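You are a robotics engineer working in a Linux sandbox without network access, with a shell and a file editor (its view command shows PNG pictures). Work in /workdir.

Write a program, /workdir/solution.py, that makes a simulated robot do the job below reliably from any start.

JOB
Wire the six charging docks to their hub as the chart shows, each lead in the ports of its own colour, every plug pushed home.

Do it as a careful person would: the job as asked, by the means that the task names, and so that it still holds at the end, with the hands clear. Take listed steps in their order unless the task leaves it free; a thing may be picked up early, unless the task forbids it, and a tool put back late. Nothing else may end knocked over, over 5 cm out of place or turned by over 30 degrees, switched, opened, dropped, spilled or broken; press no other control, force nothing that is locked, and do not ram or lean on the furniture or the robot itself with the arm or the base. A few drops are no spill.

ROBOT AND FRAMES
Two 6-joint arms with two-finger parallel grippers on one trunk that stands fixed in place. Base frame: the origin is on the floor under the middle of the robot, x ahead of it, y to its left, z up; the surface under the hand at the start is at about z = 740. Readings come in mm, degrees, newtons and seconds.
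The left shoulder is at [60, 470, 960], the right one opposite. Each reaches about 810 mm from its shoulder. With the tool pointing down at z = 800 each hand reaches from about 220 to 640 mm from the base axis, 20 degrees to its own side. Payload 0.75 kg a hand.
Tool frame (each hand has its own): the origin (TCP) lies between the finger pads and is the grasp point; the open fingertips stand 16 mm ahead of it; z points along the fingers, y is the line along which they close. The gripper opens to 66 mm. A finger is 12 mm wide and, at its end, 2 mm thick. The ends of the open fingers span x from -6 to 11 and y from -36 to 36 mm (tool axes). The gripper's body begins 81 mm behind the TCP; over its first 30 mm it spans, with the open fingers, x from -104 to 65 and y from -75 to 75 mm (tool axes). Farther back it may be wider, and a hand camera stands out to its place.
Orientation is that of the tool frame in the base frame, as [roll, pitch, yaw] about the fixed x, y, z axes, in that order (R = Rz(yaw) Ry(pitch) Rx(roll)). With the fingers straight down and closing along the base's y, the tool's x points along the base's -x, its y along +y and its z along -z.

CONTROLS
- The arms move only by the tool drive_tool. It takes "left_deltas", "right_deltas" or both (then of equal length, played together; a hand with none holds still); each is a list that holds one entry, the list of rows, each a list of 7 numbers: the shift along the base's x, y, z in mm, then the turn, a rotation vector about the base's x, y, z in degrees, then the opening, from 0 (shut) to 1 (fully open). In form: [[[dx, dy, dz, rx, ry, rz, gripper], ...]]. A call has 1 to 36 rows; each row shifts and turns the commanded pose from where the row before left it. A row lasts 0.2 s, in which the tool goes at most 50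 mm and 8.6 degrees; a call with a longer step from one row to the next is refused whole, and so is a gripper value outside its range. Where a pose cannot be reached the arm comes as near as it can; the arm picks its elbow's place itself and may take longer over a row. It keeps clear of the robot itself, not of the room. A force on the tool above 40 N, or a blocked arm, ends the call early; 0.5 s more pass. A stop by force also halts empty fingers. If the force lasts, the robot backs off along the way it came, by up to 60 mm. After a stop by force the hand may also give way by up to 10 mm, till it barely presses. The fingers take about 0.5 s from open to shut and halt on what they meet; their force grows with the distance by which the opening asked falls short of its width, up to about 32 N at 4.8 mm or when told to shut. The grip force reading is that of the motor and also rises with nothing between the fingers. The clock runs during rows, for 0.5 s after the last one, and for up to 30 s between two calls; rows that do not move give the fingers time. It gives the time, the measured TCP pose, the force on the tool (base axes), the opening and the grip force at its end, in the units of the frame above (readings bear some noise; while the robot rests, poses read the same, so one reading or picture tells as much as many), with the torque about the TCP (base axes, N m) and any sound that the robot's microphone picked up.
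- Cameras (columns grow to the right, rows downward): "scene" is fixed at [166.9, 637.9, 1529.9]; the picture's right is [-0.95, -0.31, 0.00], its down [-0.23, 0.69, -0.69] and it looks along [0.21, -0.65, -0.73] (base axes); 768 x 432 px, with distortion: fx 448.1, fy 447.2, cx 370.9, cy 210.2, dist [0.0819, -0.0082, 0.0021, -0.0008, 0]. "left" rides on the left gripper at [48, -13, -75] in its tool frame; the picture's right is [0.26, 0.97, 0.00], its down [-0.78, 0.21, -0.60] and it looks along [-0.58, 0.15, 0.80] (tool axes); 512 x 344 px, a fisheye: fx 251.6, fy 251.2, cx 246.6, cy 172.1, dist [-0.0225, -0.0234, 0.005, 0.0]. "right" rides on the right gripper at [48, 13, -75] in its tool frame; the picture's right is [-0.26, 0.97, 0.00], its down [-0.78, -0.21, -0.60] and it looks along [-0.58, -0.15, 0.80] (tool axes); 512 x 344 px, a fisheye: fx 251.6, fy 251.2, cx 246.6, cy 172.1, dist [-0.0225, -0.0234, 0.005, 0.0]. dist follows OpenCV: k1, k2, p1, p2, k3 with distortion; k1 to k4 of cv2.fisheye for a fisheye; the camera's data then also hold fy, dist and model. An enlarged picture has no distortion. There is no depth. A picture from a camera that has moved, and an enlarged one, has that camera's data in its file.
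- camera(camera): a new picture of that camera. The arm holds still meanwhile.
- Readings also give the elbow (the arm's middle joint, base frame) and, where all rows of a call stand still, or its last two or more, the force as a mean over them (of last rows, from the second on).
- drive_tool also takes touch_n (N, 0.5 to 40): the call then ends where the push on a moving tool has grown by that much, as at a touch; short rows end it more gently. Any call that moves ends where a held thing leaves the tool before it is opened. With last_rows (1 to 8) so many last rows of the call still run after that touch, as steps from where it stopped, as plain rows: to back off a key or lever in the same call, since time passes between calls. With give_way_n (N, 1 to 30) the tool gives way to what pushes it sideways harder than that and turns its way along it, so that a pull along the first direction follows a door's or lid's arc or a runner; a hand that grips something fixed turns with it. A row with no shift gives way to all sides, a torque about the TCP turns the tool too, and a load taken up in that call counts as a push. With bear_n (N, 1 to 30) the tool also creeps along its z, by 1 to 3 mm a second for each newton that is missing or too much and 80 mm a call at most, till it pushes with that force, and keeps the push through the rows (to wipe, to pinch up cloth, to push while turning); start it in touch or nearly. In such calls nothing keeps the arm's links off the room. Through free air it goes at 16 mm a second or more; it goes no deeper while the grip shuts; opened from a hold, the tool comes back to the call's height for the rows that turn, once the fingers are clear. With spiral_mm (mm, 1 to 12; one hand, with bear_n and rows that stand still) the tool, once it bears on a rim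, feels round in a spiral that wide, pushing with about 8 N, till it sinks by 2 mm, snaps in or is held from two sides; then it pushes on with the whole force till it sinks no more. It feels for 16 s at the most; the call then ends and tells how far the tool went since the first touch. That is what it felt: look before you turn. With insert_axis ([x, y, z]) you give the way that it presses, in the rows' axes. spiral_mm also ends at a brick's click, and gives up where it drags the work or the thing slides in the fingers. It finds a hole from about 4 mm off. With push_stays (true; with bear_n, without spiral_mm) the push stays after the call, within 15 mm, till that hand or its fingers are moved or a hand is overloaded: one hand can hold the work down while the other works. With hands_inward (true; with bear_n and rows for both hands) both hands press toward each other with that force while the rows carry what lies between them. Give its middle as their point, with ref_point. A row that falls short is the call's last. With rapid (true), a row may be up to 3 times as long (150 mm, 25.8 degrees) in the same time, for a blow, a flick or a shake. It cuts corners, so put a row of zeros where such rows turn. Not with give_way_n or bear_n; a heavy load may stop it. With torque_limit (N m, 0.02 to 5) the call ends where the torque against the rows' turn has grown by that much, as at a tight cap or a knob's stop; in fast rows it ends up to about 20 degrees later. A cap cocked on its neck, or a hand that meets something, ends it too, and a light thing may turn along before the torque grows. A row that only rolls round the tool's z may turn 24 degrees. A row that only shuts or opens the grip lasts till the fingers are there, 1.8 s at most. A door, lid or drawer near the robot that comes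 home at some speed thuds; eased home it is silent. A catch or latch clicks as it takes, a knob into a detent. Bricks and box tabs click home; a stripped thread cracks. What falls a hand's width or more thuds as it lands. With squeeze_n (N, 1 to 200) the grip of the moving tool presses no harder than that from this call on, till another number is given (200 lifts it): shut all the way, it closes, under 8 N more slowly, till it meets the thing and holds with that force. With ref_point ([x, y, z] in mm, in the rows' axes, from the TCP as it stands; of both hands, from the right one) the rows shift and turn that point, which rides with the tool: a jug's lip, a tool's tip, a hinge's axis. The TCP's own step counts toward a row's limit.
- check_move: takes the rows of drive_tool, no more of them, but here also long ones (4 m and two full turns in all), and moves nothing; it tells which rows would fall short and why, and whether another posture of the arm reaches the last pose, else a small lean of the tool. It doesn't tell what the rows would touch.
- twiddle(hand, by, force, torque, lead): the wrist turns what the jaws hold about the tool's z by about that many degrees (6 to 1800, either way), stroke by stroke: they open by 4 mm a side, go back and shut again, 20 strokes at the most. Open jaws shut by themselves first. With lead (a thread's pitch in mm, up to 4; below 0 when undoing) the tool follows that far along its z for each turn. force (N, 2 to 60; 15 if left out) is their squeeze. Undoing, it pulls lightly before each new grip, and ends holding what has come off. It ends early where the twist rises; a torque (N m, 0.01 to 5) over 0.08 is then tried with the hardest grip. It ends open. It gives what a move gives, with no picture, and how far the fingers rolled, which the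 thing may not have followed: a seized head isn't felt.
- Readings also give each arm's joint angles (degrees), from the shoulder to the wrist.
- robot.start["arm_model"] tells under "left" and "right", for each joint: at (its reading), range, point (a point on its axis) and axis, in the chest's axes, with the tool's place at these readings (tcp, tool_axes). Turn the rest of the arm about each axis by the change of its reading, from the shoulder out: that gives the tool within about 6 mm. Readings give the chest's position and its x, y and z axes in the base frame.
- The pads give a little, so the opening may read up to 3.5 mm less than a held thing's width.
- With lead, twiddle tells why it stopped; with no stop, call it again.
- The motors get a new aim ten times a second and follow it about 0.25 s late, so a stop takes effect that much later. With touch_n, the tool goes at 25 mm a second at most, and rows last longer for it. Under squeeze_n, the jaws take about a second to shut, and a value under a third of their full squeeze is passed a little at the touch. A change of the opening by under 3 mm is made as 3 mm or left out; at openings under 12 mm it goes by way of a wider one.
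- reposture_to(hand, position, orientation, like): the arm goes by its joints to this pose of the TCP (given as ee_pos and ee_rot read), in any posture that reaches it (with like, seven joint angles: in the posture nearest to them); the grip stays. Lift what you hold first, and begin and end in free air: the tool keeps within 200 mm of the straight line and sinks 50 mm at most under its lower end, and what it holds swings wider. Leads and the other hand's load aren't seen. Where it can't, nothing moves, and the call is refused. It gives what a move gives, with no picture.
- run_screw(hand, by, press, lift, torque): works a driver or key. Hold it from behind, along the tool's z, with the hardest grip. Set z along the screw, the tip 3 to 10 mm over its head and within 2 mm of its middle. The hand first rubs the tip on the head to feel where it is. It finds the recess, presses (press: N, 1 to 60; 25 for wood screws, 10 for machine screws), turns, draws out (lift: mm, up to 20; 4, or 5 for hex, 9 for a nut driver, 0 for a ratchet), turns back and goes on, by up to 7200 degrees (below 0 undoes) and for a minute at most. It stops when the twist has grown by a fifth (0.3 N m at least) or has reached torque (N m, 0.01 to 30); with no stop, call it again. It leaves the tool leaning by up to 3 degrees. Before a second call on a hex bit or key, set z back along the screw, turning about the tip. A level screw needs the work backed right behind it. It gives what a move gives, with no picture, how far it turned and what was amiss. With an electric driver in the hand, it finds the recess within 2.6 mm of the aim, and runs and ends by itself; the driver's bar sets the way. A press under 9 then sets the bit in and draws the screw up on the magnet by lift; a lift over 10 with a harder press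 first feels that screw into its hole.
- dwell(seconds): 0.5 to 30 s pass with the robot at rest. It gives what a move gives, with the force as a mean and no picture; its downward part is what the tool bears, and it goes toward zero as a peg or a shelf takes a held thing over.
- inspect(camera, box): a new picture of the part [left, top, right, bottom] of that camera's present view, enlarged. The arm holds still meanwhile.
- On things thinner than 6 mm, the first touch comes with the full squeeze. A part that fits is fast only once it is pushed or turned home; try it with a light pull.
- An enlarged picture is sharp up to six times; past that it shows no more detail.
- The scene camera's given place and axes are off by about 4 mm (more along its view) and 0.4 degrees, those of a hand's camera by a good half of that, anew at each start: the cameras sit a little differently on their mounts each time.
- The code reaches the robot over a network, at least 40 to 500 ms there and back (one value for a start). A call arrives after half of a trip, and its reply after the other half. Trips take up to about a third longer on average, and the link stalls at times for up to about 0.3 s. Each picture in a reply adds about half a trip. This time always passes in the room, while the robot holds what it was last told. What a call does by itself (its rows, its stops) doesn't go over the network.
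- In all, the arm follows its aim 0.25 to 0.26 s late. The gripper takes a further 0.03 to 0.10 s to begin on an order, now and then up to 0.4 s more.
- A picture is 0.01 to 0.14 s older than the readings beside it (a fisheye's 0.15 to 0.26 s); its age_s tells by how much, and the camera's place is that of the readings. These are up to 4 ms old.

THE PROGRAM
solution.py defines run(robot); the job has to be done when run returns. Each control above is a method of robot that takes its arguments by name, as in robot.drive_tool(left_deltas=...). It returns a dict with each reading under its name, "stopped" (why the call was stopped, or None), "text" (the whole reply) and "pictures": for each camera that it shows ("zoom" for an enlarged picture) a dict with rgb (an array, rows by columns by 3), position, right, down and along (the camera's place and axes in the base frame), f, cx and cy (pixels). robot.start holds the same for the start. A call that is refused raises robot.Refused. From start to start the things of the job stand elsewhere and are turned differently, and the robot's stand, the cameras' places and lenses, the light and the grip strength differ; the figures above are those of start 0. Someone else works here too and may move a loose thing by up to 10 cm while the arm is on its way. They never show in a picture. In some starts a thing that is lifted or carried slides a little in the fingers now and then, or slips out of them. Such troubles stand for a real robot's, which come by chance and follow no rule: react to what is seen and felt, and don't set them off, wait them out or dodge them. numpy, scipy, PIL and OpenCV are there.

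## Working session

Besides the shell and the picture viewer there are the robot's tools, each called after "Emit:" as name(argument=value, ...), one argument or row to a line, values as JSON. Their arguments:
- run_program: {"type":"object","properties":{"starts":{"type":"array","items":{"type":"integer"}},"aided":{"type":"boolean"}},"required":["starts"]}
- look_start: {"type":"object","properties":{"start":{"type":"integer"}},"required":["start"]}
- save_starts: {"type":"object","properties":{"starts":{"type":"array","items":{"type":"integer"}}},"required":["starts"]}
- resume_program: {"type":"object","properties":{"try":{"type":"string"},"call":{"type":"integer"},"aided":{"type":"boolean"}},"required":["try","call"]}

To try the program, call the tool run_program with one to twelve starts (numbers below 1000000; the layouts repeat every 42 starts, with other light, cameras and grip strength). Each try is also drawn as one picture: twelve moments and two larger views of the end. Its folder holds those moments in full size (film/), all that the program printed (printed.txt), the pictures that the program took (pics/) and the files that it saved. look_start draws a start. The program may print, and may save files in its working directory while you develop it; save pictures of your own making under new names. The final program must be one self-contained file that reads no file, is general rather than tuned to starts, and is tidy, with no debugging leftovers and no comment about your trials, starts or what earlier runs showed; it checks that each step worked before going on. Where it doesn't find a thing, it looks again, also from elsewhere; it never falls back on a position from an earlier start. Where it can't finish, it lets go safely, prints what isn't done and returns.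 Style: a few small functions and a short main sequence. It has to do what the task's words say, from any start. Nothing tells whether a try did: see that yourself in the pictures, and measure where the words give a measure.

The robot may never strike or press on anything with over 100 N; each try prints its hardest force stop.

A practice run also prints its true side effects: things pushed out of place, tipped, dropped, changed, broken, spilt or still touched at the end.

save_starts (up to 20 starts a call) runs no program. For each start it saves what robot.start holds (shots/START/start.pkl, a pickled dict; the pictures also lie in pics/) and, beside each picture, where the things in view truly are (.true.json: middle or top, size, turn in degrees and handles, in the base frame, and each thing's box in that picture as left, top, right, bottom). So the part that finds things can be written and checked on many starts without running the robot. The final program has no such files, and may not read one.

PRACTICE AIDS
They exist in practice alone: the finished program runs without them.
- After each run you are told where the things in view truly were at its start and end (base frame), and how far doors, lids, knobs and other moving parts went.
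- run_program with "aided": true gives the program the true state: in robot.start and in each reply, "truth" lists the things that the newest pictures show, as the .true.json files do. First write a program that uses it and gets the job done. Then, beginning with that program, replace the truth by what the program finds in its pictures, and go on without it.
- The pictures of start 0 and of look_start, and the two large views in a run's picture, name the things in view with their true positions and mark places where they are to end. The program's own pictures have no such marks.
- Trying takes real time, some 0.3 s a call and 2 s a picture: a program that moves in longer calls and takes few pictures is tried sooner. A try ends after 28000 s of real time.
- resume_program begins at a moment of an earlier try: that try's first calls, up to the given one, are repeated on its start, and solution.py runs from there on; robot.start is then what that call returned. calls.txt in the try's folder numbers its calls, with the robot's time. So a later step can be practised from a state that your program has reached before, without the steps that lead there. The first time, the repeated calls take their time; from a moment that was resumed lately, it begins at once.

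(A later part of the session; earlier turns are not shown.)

```bash
cd /workdir && python3 - <<'EOF'
for s in (51,70):
    L=[l.split() for l in open(f'runs/040_start{s}/calls.txt')]
    T=[float(l[1]) for l in L]; out=''
    c={'drive_tool':'d','reposture_to':'R','dwell':'w','inspect':'i','camera':'C'}
    for i,(n,t,_,k) in enumerate(L):
        if i<88 or i>len(L)-45: continue
        if k=='inspect' and L[i+1][3]=='drive_tool' and L[i-1][3]!='dwell': out+=f'\n[{n}] '
        if k!='dwell': out+=f'{c[k]}{T[i]-T[i-1]:.1f} '
    print(s,out)
EOF
```

```text
51 i0.4 R1.9 R1.6 d1.9 
[95] i0.2 d2.8 d2.3 d1.7 d2.0 d1.7 d2.9 i0.1 R2.0 R1.8 i0.1 d2.7 
[109] i0.1 d2.4 d2.3 d1.7 d1.7 d1.7 d1.7 d1.7 d2.5 d2.9 R0.9 d1.7 i0.1 R1.8 C0.2 R1.3 C0.2 i0.4 R2.6 d1.9 
[133] i0.1 d2.7 d2.0 d1.7 d1.9 d1.7 d2.9 i0.2 R1.6 i0.2 d2.6 
[145] i0.1 d2.4 d2.3 d1.7 d1.7 d1.7 d1.6 d1.7 d1.7 d1.7 d2.1 d2.9 R1.0 d1.9 i0.2 R2.7 C0.2 i0.4 R2.7 R2.3 d1.8 
[170] i0.1 d2.7 d2.1 d1.7 d1.8 d1.0 d3.0 i0.2 R1.9 d2.9 d2.1 d2.7 R2.4 R2.1 C0.1 i0.5 R2.1 d1.9 
[192] i0.2 d2.7 d2.1 d1.8 d1.6 d1.7 d2.9 i0.2 R1.7 i0.1 d2.8 
[204] i0.2 d2.4 d2.3 d1.7 d1.7 d1.8 d1.6 d1.7 d1.7 d1.9 d2.9 R1.1 d2.6 i0.1 R2.1 R1.9 d2.6 C0.2 R1.8 C0.2 R1.5 C0.2 i0.4 R2.4 d1.8 
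[235] i0.2 d2.7 d2.1 d1.8 d2.9 i0.2 R1.8 i0.2 d2.6 
[245] i0.2 d2.4 d2.3 d1.7 d1.7 d1.7 d1.7 d1.6 d1.7 d3.0 d2.9 R0.9 d2.1 i0.2 R2.2 R2.4 C0.1 R2.2 C0.2 i0.4 R2.5 d1.7 
[272] i0.1 d2.7 d2.2 d1.7 d2.9 i0.2 R1.9 i0.2 d2.8 
[282] i0.2 d2.4 d2.3 d1.7 d1.7 d1.7 d1.7 d1.6 d1.7 d1.7 d2.9 R0.9 d2.7 i0.2 R2.1 R1.4 C0.2 R1.5 C0.1 R2.7 C0.2 i0.4 R1.5 R1.5 d1.9 
[314] i0.2 d2.8 d2.1 d1.7 d1.8 d1.7 d2.9 i0.2 R1.5 i0.2 d2.8 
[326] i0.1 d2.5 d2.2 d1.7 d1.7 d1.7 d1.7 d1.7 d1.7 d1.7 d2.8 R1.0 d2.7 i0.2 R2.1 R1.5 C0.2 i0.4 R2.9 d1.9 
[350] i0.2 d2.6 d2.1 d2.0 d1.7 d2.9 i0.2 R2.2 R2.0 i0.2 d2.8 
[363] i0.2 d2.4 d2.3 d1.7 d1.6 d1.7 d1.7 d1.7 d1.7 d2.5 d2.9 R1.0 d1.9 i0.2 R2.2 C0.2 R2.1 C0.1 i0.4 R2.3 C0.2 R2.0 C0.2 R1.6 C0.2 i0.3 R2.7 d1.8 
[398] i0.2 d2.6 d2.1 d1.7 d1.8 d1.7 d2.9 i0.1 R1.9 i0.2 d2.6 
[410] i0.2 d2.4 d2.3 d1.7 d1.7 d1.7 d1.7 d1.7 d1.6 d1.7 d1.7 d1.7 d1.9 d2.9 R1.0 d1.9 i0.2 R2.2 C0.2 R1.9 C0.2 i0.4 R2.1 d1.7 
[438] i0.2 d2.8 d2.1 d2.0 d1.7 d1.6 d2.9 i0.2 R2.6 R2.4 d3.3 d1.7 d2.6 R3.3 d1.7 C0.2 i0.3 R2.2 d1.7 
[461] i0.2 d2.6 d2.1 d1.7 d1.7 d1.7 d2.9 i0.1 R1.5 i0.2 d2.8 
[473] i0.2 d2.3 d2.3 d1.7 d1.6 d1.7 d1.7 d1.7 d1.7 d2.5 d2.9 R1.2 d2.2 i0.1 R2.0 C0.2 R1.8 C0.2 i0.3 R3.6 d1.9 
[498] i0.2 d2.7 d2.1 d1.6 d1.7 d1.7 d2.9 i0.2 R2.3 R2.2 i0.2 d2.6 
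[512] i0.2 d2.2 d2.3 d1.7 d1.7 d1.6 d1.7 d1.7 d1.7 d2.1 d2.9 R1.6 d1.9 i0.2 R2.1 C0.2 i0.4 R2.5 d1.9 
[534] i0.2 d2.6 d2.1 d1.7 d1.6 d1.7 d2.9 i0.2 R2.1 i0.2 d2.6 
[546] i0.2 d2.3 d2.3 d1.7 d1.6 d1.7 d1.7 d1.7 d1.7 d1.5 d2.9 R0.9 d2.1 i0.2 R2.0 R1.7 C0.1 R1.4 C0.2 i0.4 R2.6 d1.8 
[573] i0.2 d2.7 d2.0 d1.7 d1.7 d1.7 d2.9 i0.2 R1.6 R1.5 i0.3 d2.8 
[587] i0.1 d2.3 d2.2 d1.7 d1.7 d1.7 d1.7 d1.7 d1.6 d2.4 d2.9 R1.0 
70 i0.1 i0.3 R2.0 R1.8 C0.1 i0.2 i0.2 i0.2 R1.9 R2.4 C0.1 i0.2 R1.8 R1.6 d1.8 
[110] i0.1 d2.9 d2.0 d1.8 d1.8 d1.6 d2.9 i0.1 R1.9 R1.8 i0.1 d2.5 
[124] i0.0 d2.3 d2.2 d1.6 d1.6 d1.6 d1.6 d1.6 d1.4 d2.9 R0.9 d1.6 i0.1 R1.5 C0.1 R1.3 C0.1 i0.2 R1.7 R1.5 d1.7 
[150] i0.1 d2.5 d1.9 d1.6 d1.5 d2.9 i0.0 R1.6 i0.1 d2.7 
[161] i0.1 d2.2 d2.3 d1.6 d1.6 d1.6 d1.6 d1.6 d1.6 d1.5 d2.8 R0.9 d1.8 i0.0 R2.0 R2.4 C0.1 i0.2 R2.5 d1.6 
[185] i0.1 d2.9 d2.3 d1.6 d2.8 i0.1 R1.7 R1.6 i0.1 d2.7 
[197] i0.1 d2.0 d2.4 d1.6 d1.6 d1.6 d1.6 d1.6 d1.8 d1.4 d2.8 R0.9 d1.6 i0.1 R1.5 C0.0 R1.3 C0.1 i0.3 R2.3 d1.6 
[222] i0.1 d2.5 d2.2 d1.6 d1.6 d2.9 i0.1 R1.6 i0.0 d2.5 
[233] i0.1 d2.3 d2.2 d1.6 d1.6 d1.6 d1.6 d1.6 d1.6 d2.8 R0.9 d1.8 i0.1 R1.9 R1.8 C0.1 i0.2 R2.2 R1.9 d1.6 
[258] i0.1 d2.7 d2.0 d1.6 d1.8 d1.6 d2.8 i0.0 R1.8 R1.6 i0.1 d2.7 
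[272] i0.0 d2.3 d2.2 d1.6 d1.6 d1.6 d1.6 d1.6 d1.6 d1.8 d2.8 R0.9 d1.5 i0.1 R1.8 C0.1 i0.2 R2.6 d1.8 
[294] i0.1 d2.5 d2.0 d1.6 d1.6 d1.6 d2.8 i0.1 R1.7 i0.1 d2.8 
[306] i0.1 d2.2 d2.4 d1.6 d1.6 d1.6 d1.6 d1.6 d1.6 d1.6 d2.8 R0.9 d1.6 i0.1 R2.1 R1.9 C0.1 i0.4 R2.6 d1.8 
[330] i0.1 d2.7 d2.0 d1.6 d1.6 d1.6 d2.8 i0.1 R1.9 R1.8 i0.1 d2.5 
[344] i0.1 d2.5 d2.2 d1.6 d1.6 d1.6 d1.6 d4.0 
[352] i0.1 d2.7 
[354] i0.0 d2.3 d2.2 d1.6 d1.6 d1.6 d1.6 d1.6 d1.6 d1.6 d2.8 R0.9 d1.6 i0.0 R2.0 C0.0 R1.4 C0.1 i0.3 R2.4 d1.8 
[379] i0.1 d2.5 d2.1 d1.6 d1.6 d1.6 d2.8 i0.1 R1.5 i0.1 d2.7 
[391] i0.1 d2.1 d2.3 d1.6 d1.6 d1.6 d1.6 d1.6 d1.6 d1.6 d2.8 R0.9 d1.6 i0.1 R2.0 R1.8 C0.1 i0.3 R3.2 d1.8 
[415] i0.1 d2.5 d2.0 d1.6 d1.7 d1.6 d2.8 i0.1 R2.3 R2.3 i0.1 d2.7 
[429] i0.1 d2.5 d2.4 d1.6 d1.6 d1.6 d1.6 d1.6 d1.4 d2.8 R2.2 R2.0 i0.2 d2.1 d2.4 d1.6 d1.6 d1.6 d1.6 d1.6 d1.6 d1.6 d1.6 d1.6 d1.5 d1.6 d1.6 d2.8 R0.9 d1.6 i0.0 R2.1 R1.3 d1.6 C0.1 i0.2 R2.6 d1.8 
[473] i0.1 d2.5 d2.0 d1.6 d1.5 d1.6 d2.8 i0.1 R1.9 i0.1 d2.5 
[485] i0.1 d2.3 d2.4 d1.6 d1.6 d1.5 d1.6 d1.7 d1.6 d1.6 d2.8 R0.8 d1.6 i0.1 R2.0 R1.9 C0.1 i0.2 R2.7 d1.8 
[509] i0.1 d2.5 d2.0 d1.7 d1.6 d1.6 d2.8 i0.1 R1.9 R1.9 i0.1 d2.5 
[523] i0.1 d2.0 d2.3 d1.6 d1.6 d1.6 d1.6 d1.6 d1.6 d1.4 d2.8 R0.9 d1.6 i0.1 R1.8 C0.0 i0.3 R2.9 d1.6 
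[545] i0.1 d2.5 d1.8 d1.6 d1.6 d1.6 d2.8 i0.1 R1.9 i0.3 d2.7 
[557] i0.1 d2.3 d2.2 d1.6 d1.6 d1.6 d1.6 d1.6 d1.6 d1.6 d2.8 R0.9 d1.7 i0.1 
```

```bash
cd /workdir && cmp solution.py solution_final_a.py && cat > solution.py <<'EOF'
def run(robot):
    print(robot.start["text"][:1500])
    print(robot.start["stopped"])
EOF
```

```text
(no output)
```

Emit:
resume_program(
  try="040_start51",
  call=175,
)

```text
start 51: the program ran to its end; ended at 229 s after 0 calls; force stops 1, the hardest at 56 N; side effects: cd lead2 flat is still touched; picture: runs/041_start51/film.png
truly, at the start (base frame, mm): blue lead middle [418.0, 132.0, 742.0]; flat blue plug middle [363.0, -29.0, 746.0], turned 161.0 degrees; round blue plug middle [473.0, 292.0, 746.0], turned -19.0 degrees; yellow lead middle [268.0, 37.0, 742.0]; flat yellow plug middle [275.0, -133.0, 746.0], turned -178.0 degrees; round yellow plug middle [260.0, 206.0, 746.0], turned 2.0 degrees; red lead middle [431.0, 132.0, 742.0]; flat red plug middle [433.0, -38.0, 746.0], turned -179.0 degrees; round red plug middle [429.0, 301.0, 746.0], turned 1.0 degrees; green lead middle [433.0, -286.0, 742.0]; flat green plug middle [438.0, -117.0, 746.0], turned -1.0 degrees; round green plug middle [429.0, -456.0, 746.0], turned 178.0 degrees; purple lead middle [309.0, -288.0, 742.0]; flat purple plug middle [313.0, -120.0, 746.0], turned -1.0 degrees; round purple plug middle [304.0, -459.0, 746.0], turned 179.0 degrees; orange lead middle [388.0, -423.0, 742.0]
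truly, at the end (base frame, mm): blue lead middle [383.0, 136.0, 743.0]; flat blue plug middle [360.0, -28.0, 746.0], turned 176.0 degrees; yellow lead middle [268.0, 37.0, 742.0]; flat yellow plug middle [275.0, -133.0, 746.0], turned -178.0 degrees; round yellow plug middle [260.0, 206.0, 746.0], turned 2.0 degrees; red lead middle [430.0, 120.0, 742.0]; flat red plug middle [436.0, -61.0, 746.0], turned -178.0 degrees; round red plug middle [429.0, 299.0, 746.0], turned -1.0 degrees; green lead middle [405.0, -247.0, 758.0]; flat green plug middle [487.0, -168.0, 770.0], turned -90.0 degrees; round green plug middle [488.0, -325.0, 770.0], turned -90.0 degrees; purple lead middle [309.0, -288.0, 742.0]; flat purple plug middle [313.0, -120.0, 746.0], turned -1.0 degrees; round purple plug middle [304.0, -459.0, 746.0], turned 179.0 degrees; orange lead middle [388.0, -424.0, 742.0]; flat orange plug middle [347.0, -259.0, 746.0], turned 12.0 degrees
t: 228.6
left_ee_pos: [435.0, -34.7, 758.2]
left_ee_rot: [-179.5, 20.5, 90.3]
left_ft_force: [1.9, -2.0, -0.1]
left_mean force: [-9.63, 10.7, 7.49]
left_torque: [0.13, 0.06, -0.05]
left_grip_width: 18.0
left_grasp_force: 0.0
left_joint angles: [49.1, 62.2, 0.0, 47.8, 16.5, 55.7, -48.4]
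left_elbow: [252.0, 247.9, 1047.0]
right_ee_pos: [314.0, -480.2, 1025.6]
right_ee_rot: [-178.8, -10.3, 177.3]
right_ft_force: [-1.4, -0.5, -2.2]
right_mean force: [2.33, -0.35, 0.73]
right_torque: [0.05, -0.2, 0.01]
right_grip_width: 65.9
right_grasp_force: 0.0
right_joint angles: [-1.6, -12.5, 0.0, 110.9, -1.0, 91.9, 1.0]
right_elbow: [53.1, -470.0, 1266.2]
left joints allow a turn about the tool's z of: [120.0, -220.0]
chest position: [0.1, 0.0, 960.0]
chest axes: [[1.0, 0.0, 0.0], [0.0, 1.0, 0.0], [0.0, 0.0, 1.0]]
stops so far: 1, the hardest at 56 N
stopped in row 1 (left hand): the force on the tool passed its limit at 56 N (the readings are from after the stop); the commanded pose is now the measured one
stopped in row 1 (left hand): the force on the tool passed its limit at 56 N (the readings are from after the stop); the commanded pose is now the measured one
```

Emit:
resume_program(
  try="040_start70",
  call=436,
)

```text
start 70: the program ran to its end; ended at 592 s after 0 calls; force stops 0; side effects: cd lead1 flat is still touched; picture: runs/042_start70/film.png
truly, at the start (base frame, mm): blue lead middle [377.0, 147.0, 742.0]; flat blue plug middle [380.0, -23.0, 746.0], turned -179.0 degrees; round blue plug middle [374.0, 316.0, 746.0], turned 1.0 degrees; yellow lead middle [328.0, 264.0, 742.0]; flat yellow plug middle [289.0, 99.0, 746.0], turned 165.0 degrees; round yellow plug middle [374.0, 427.0, 746.0], turned -15.0 degrees; red lead middle [436.0, 179.0, 742.0]; flat red plug middle [429.0, 10.0, 746.0], turned 178.0 degrees; round red plug middle [444.0, 348.0, 746.0], turned -3.0 degrees; green lead middle [463.0, -264.0, 742.0]; flat green plug middle [443.0, -96.0, 746.0], turned 7.0 degrees; purple lead middle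 [262.0, -289.0, 742.0]; flat purple plug middle [257.0, -120.0, 746.0], turned 2.0 degrees; round purple plug middle [266.0, -459.0, 746.0], turned -178.0 degrees; orange lead middle [352.0, -195.0, 742.0]; flat orange plug middle [314.0, -30.0, 746.0], turned 13.0 degrees
truly, at the end (base frame, mm): blue lead middle [420.0, 171.0, 758.0]; flat blue plug middle [487.0, 40.0, 769.0], turned -91.0 degrees; round blue plug middle [488.0, 295.0, 770.0], turned -90.0 degrees; yellow lead middle [376.0, 79.0, 748.0]; flat yellow plug middle [487.0, -32.0, 769.0], turned -90.0 degrees; round yellow plug middle [348.0, 247.0, 746.0], turned 1.0 degrees; red lead middle [396.0, 71.0, 752.0]; flat red plug middle [487.0, 4.0, 770.0], turned -89.0 degrees; round red plug middle [488.0, 125.0, 770.0], turned -90.0 degrees; green lead middle [399.0, -151.0, 753.0]; flat green plug middle [487.0, -68.0, 770.0], turned -90.0 degrees; purple lead middle [262.0, -289.0, 742.0]; flat purple plug middle [257.0, -120.0, 746.0], turned 2.0 degrees; round purple plug middle [266.0, -459.0, 746.0], turned -178.0 degrees; orange lead middle [432.0, -256.0, 765.0]; flat orange plug middle [487.0, -104.0, 770.0], turned -90.0 degrees
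t: 591.9
left_ee_pos: [485.8, -22.9, 778.0]
left_ee_rot: [-179.8, 39.5, -176.8]
left_ft_force: [3.7, -8.5, 0.8]
left_mean force: [2.57, -8.37, 1.83]
left_torque: [-0.01, 0.07, -0.05]
left_grip_width: 16.0
left_grasp_force: 29.1
left_joint angles: [59.1, 65.8, 0.0, 43.0, -41.4, 57.9, 80.8]
left_elbow: [213.0, 213.8, 1029.0]
right_ee_pos: [328.9, -483.7, 1025.1]
right_ee_rot: [-177.0, -6.2, -177.4]
right_ft_force: [0.9, -0.2, -0.2]
right_mean force: [1.11, -0.26, -0.2]
right_torque: [-0.04, -0.01, -0.03]
right_grip_width: 65.8
right_grasp_force: 0.1
right_joint angles: [-0.5, -12.5, 0.0, 110.7, -3.3, 87.9, -2.9]
right_elbow: [52.9, -470.1, 1266.0]
left joints allow a turn about the tool's z of: [250.0, -90.0]
chest position: [-0.0, -0.1, 959.8]
chest axes: [[1.0, 0.0, 0.0001], [0.0, 1.0, 0.0], [-0.0001, 0.0, 1.0]]
None
```

```bash
cd /workdir && cp solution_final_a.py solution.py && md5sum solution.py
```

```text
81246a3e2fff3ab0f498a2cb89465e9b  solution.py
```

```bash
cd /workdir && python3 - <<'EOF'
import cv2,glob,numpy as np
def P(s,n):
    f=glob.glob(f'runs/040_start{s}/pics/{n:03d}_*.png')[0]; im=cv2.resize(cv2.imread(f),(380,380)); cv2.putText(im,f'{s}:{n}',(4,24),0,0.8,(255,255,255),2); return im
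cv2.imwrite('v/a.png',np.vstack([np.hstack([P(51,n) for n in (164,170,177,188)]),np.hstack([P(70,n) for n in (427,429,443,462)])]))
EOF
ls runs/041_start51 runs/041_start51/film runs/041_start51/pics | tail -30
```

```text
runs/041_start51:
calls.txt
film
film.png
printed.txt
solution.py

runs/041_start51/film:
00_0s.png
01_19s.png
02_36s.png
03_53s.png
04_70s.png
05_89s.png
06_99s.png
07_118s.png
08_141s.png
09_167s.png
10_196s.png
11_229s.pngTraceback (most recent call last):
  File "<stdin>", line 4, in <module>
  File "<stdin>", line 3, in P
IndexError: list index out of range
ls: cannot access 'runs/041_start51/pics': No such file or directory
```

View /workdir/v/a.png

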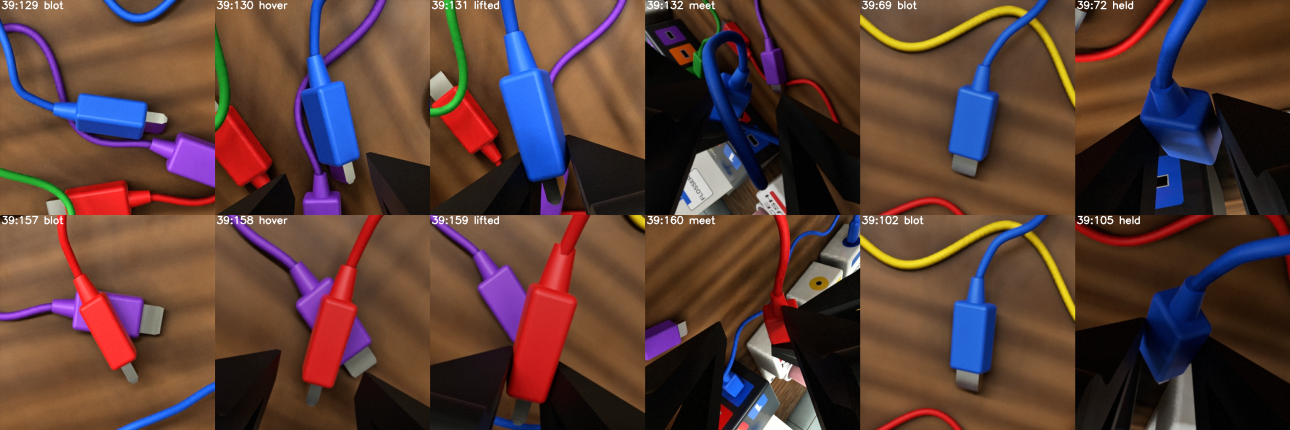

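```bash
cd /workdir && ls runs/040_start51/pics/*.png | sed 's/.*\///' | awk -F_ '$1>155 && $1<205' | tr '\n' ' '; python3 - <<'EOF'
import cv2,glob,numpy as np
def P(s,n):
    fs=glob.glob(f'runs/040_start{s}/pics/*.png'); f=min(fs,key=lambda f:abs(int(f.split('/')[-1].split('_')[0])-n))
    im=cv2.resize(cv2.imread(f),(380,380)); cv2.putText(im,f'{s}:'+f.split('/')[-1],(4,24),0,0.8,(255,255,255),2); return im
cv2.imwrite('v/b.png',np.vstack([np.hstack([P(51,n) for n in (164,170,177,188)]),np.hstack([P(70,n) for n in (427,429,443,462)])]))
EOF
```

```text
158_zoom.png 166_zoom.png 170_zoom.png 172_zoom.png 189_zoom.png 193_right.png 194_zoom.png 201_zoom.png 
```

View /workdir/v/b.png

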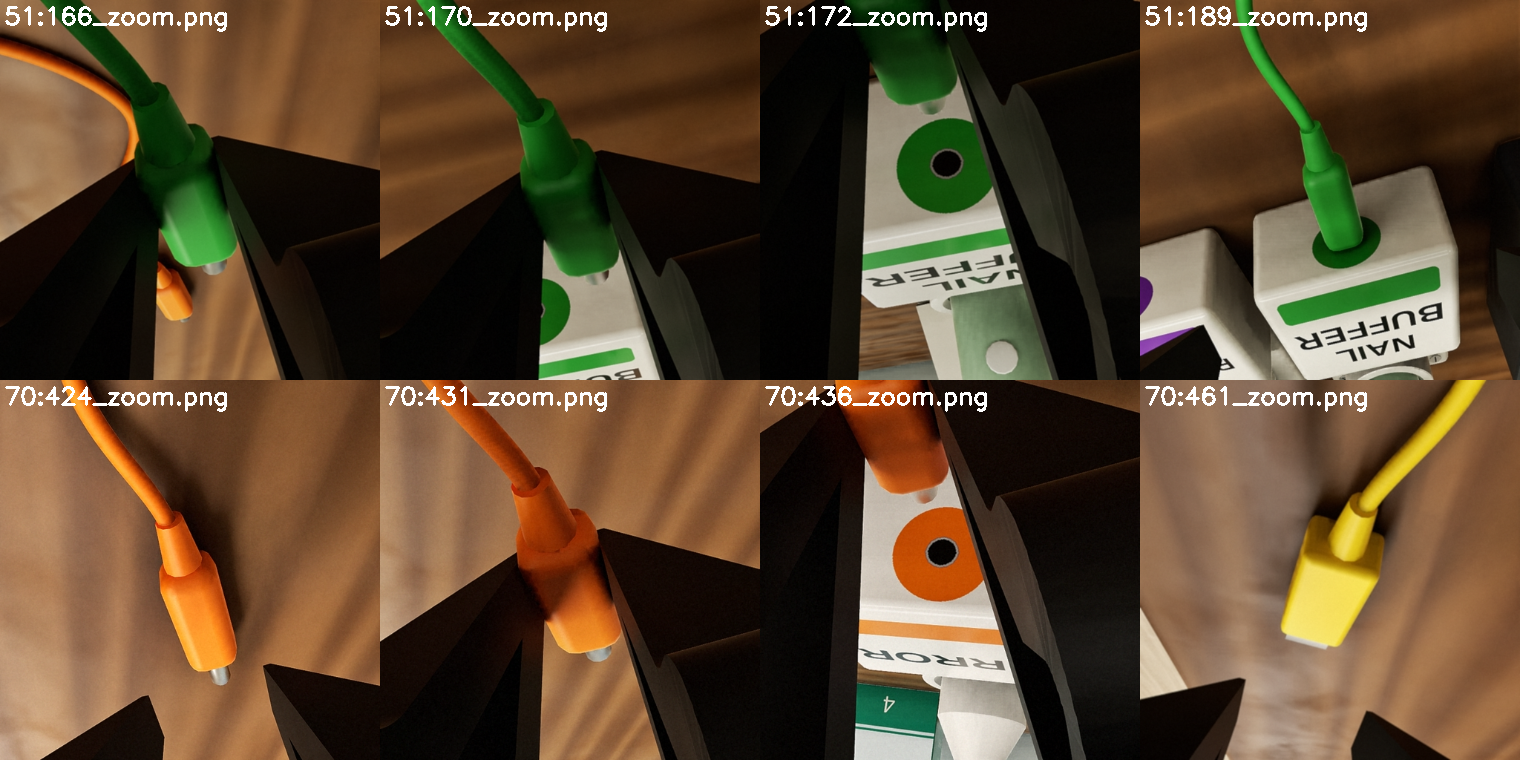

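```bash
cd /workdir && python3 - <<'EOF'
import cv2,glob,numpy as np
def P(s,n):
    fs=[f for f in sorted(glob.glob(f'runs/040_start{s}/pics/*.png'),key=lambda f:int(f.split('/')[-1].split('_')[0])) if '/000_' not in f]
    calls=[int(l.split()[0]) for l in open(f'runs/040_start{s}/calls.txt') if l.split()[3] in('inspect','camera')]
    assert len(fs)==len(calls)
    im=cv2.resize(cv2.imread(fs[calls.index(n)]),(380,380)); cv2.putText(im,f'{s}: call {n}',(4,24),0,0.8,(255,255,255),2); return im
cv2.imwrite('v/b.png',np.vstack([np.hstack([P(51,n) for n in (164,170,177,188)]),np.hstack([P(70,n) for n in (344,429,443,462)])]))
EOF
```

```text
(no output)
```

View /workdir/v/b.png

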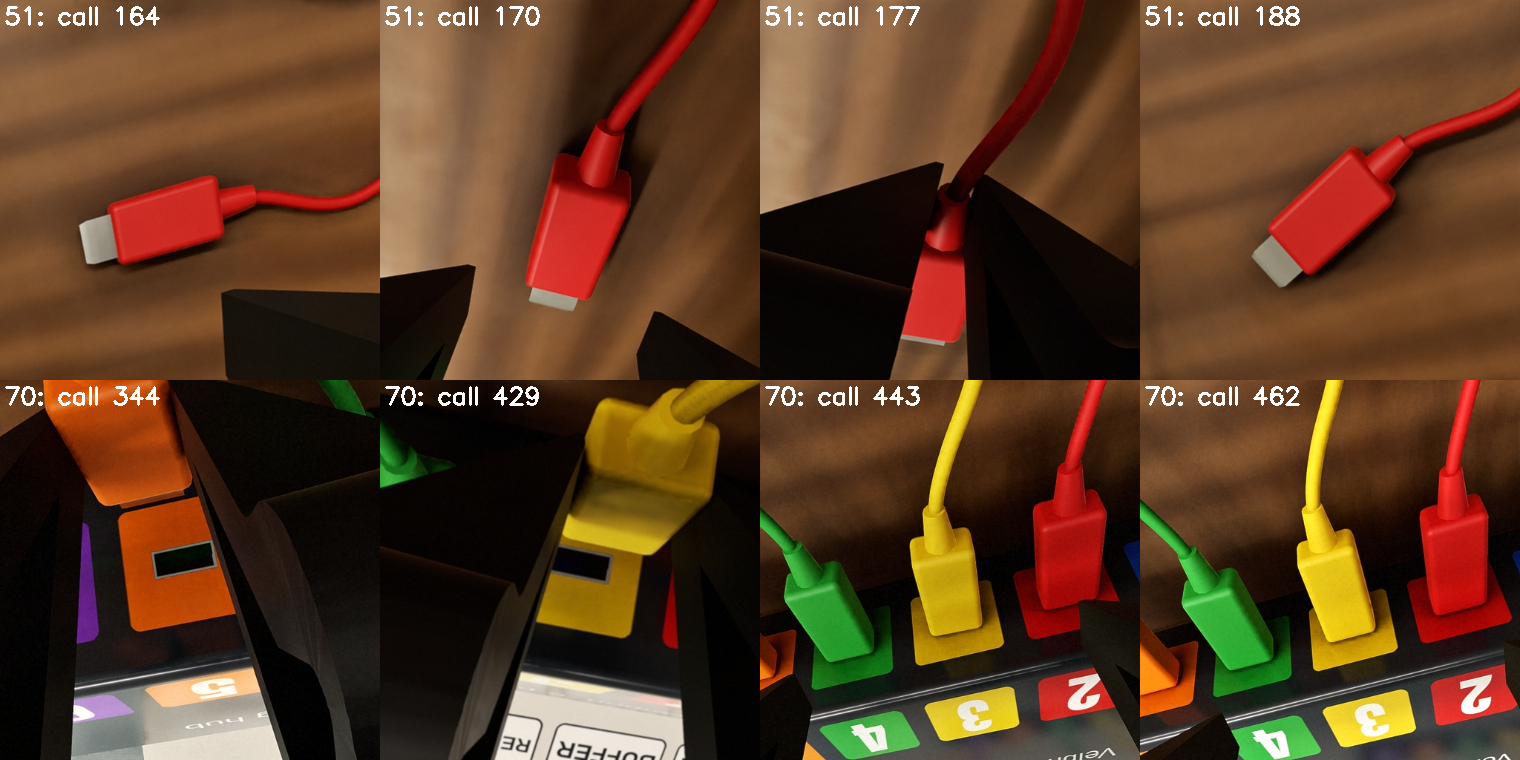

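```bash
cd /workdir && cat > solution.py <<'EOF'
def run(robot):
    print([l for l in robot.start["text"].split("\n") if "stop" in l or l.startswith("left_ft") or l.startswith("left_ee_pos")])
EOF
```

```text
(no output)
```

Emit:
resume_program(
  try="040_start70",
  call=455,
)

```text
start 70: the program ran to its end; ended at 623 s after 0 calls; force stops 1, the hardest at 40 N; side effects: cd lead1 flat is still touched; picture: runs/043_start70/film.png
truly, at the start (base frame, mm): blue lead middle [377.0, 147.0, 742.0]; flat blue plug middle [380.0, -23.0, 746.0], turned -179.0 degrees; round blue plug middle [374.0, 316.0, 746.0], turned 1.0 degrees; yellow lead middle [328.0, 264.0, 742.0]; flat yellow plug middle [289.0, 99.0, 746.0], turned 165.0 degrees; round yellow plug middle [374.0, 427.0, 746.0], turned -15.0 degrees; red lead middle [436.0, 179.0, 742.0]; flat red plug middle [429.0, 10.0, 746.0], turned 178.0 degrees; round red plug middle [444.0, 348.0, 746.0], turned -3.0 degrees; green lead middle [463.0, -264.0, 742.0]; flat green plug middle [443.0, -96.0, 746.0], turned 7.0 degrees; purple lead middle [262.0, -289.0, 742.0]; flat purple plug middle [257.0, -120.0, 746.0], turned 2.0 degrees; round purple plug middle [266.0, -459.0, 746.0], turned -178.0 degrees; orange lead middle [352.0, -195.0, 742.0]; flat orange plug middle [314.0, -30.0, 746.0], turned 13.0 degrees
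truly, at the end (base frame, mm): blue lead middle [420.0, 171.0, 758.0]; flat blue plug middle [487.0, 40.0, 769.0], turned -91.0 degrees; round blue plug middle [488.0, 295.0, 770.0], turned -90.0 degrees; yellow lead middle [376.0, 80.0, 748.0]; flat yellow plug middle [487.0, -32.0, 769.0], turned -90.0 degrees; red lead middle [396.0, 71.0, 752.0]; flat red plug middle [487.0, 4.0, 770.0], turned -90.0 degrees; round red plug middle [488.0, 125.0, 770.0], turned -90.0 degrees; green lead middle [399.0, -151.0, 753.0]; flat green plug middle [487.0, -68.0, 770.0], turned -90.0 degrees; round green plug middle [488.0, -225.0, 770.0], turned -90.0 degrees; purple lead middle [262.0, -289.0, 742.0]; round purple plug middle [266.0, -459.0, 746.0], turned -178.0 degrees; orange lead middle [432.0, -256.0, 765.0]; flat orange plug middle [487.0, -104.0, 770.0], turned -90.0 degrees; round orange plug middle [488.0, -395.0, 770.0], turned -90.0 degrees
['left_ee_pos: [314.9, 480.3, 1029.7]', 'left_ft_force: [0.7, 0.2, 0.2]', 'stops so far: 1, the hardest at 40 N', 'stopped in row 5 (right hand): the force on the tool passed its limit at 40 N (the readings are from after the stop); the commanded pose is now the measured one']
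```

```bash
cd /workdir && cp solution_final_a.py solution.py && md5sum solution.py runs/040_start40/solution.py && python3 -m py_compile solution.py && tail -32 solution.py
```

```text
81246a3e2fff3ab0f498a2cb89465e9b  solution.py
81246a3e2fff3ab0f498a2cb89465e9b  runs/040_start40/solution.py

def nearest_first(bench):
    """The leads' colours, those next to the ports first, so that no cord is drawn over a loose plug."""
    for colour in COLOURS:
        with suppress(Setback):
            find_plug(bench, (colour, "flat"))
    return sorted(COLOURS, key=lambda colour: -bench.last_seen.get((colour, "flat"), [0])[0])


def run(robot):
    bench = Bench(robot)
    try:
        for arm in bench.arms:
            bench.park(arm)
        calibrate(bench)
        keys = list(product(nearest_first(bench), PLUG_WIDTH))
        for round_ in range(6):
            pushes, late = len(bench.pushed), round_ > 1
            find_docks(bench)
            for key in filter(bench.ports.__contains__, keys):
                if key[1] == "flat" or mate_of(key) in bench.home or late:
                    connect(bench, key)
            if len(bench.pushed) == pushes and (len(bench.home) == len(keys) or round_ > 2):
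                break
            keys.sort(key=lambda key: (key in bench.home, key[1], bench.ports.get(key, bench.hub)[1, 3]))
        for arm in list(bench.unparked):
            bench.park(arm)
    except (Setback, robot.Refused) as setback:
        print("Stopped:", setback)
        recover(bench)
    missing = [f"{colour} {kind}" for colour in COLOURS for kind in PLUG_WIDTH if (colour, kind) not in bench.home]
    print("Not plugged in: " + ", ".join(missing) if missing else "All twelve plugs are home.")
```

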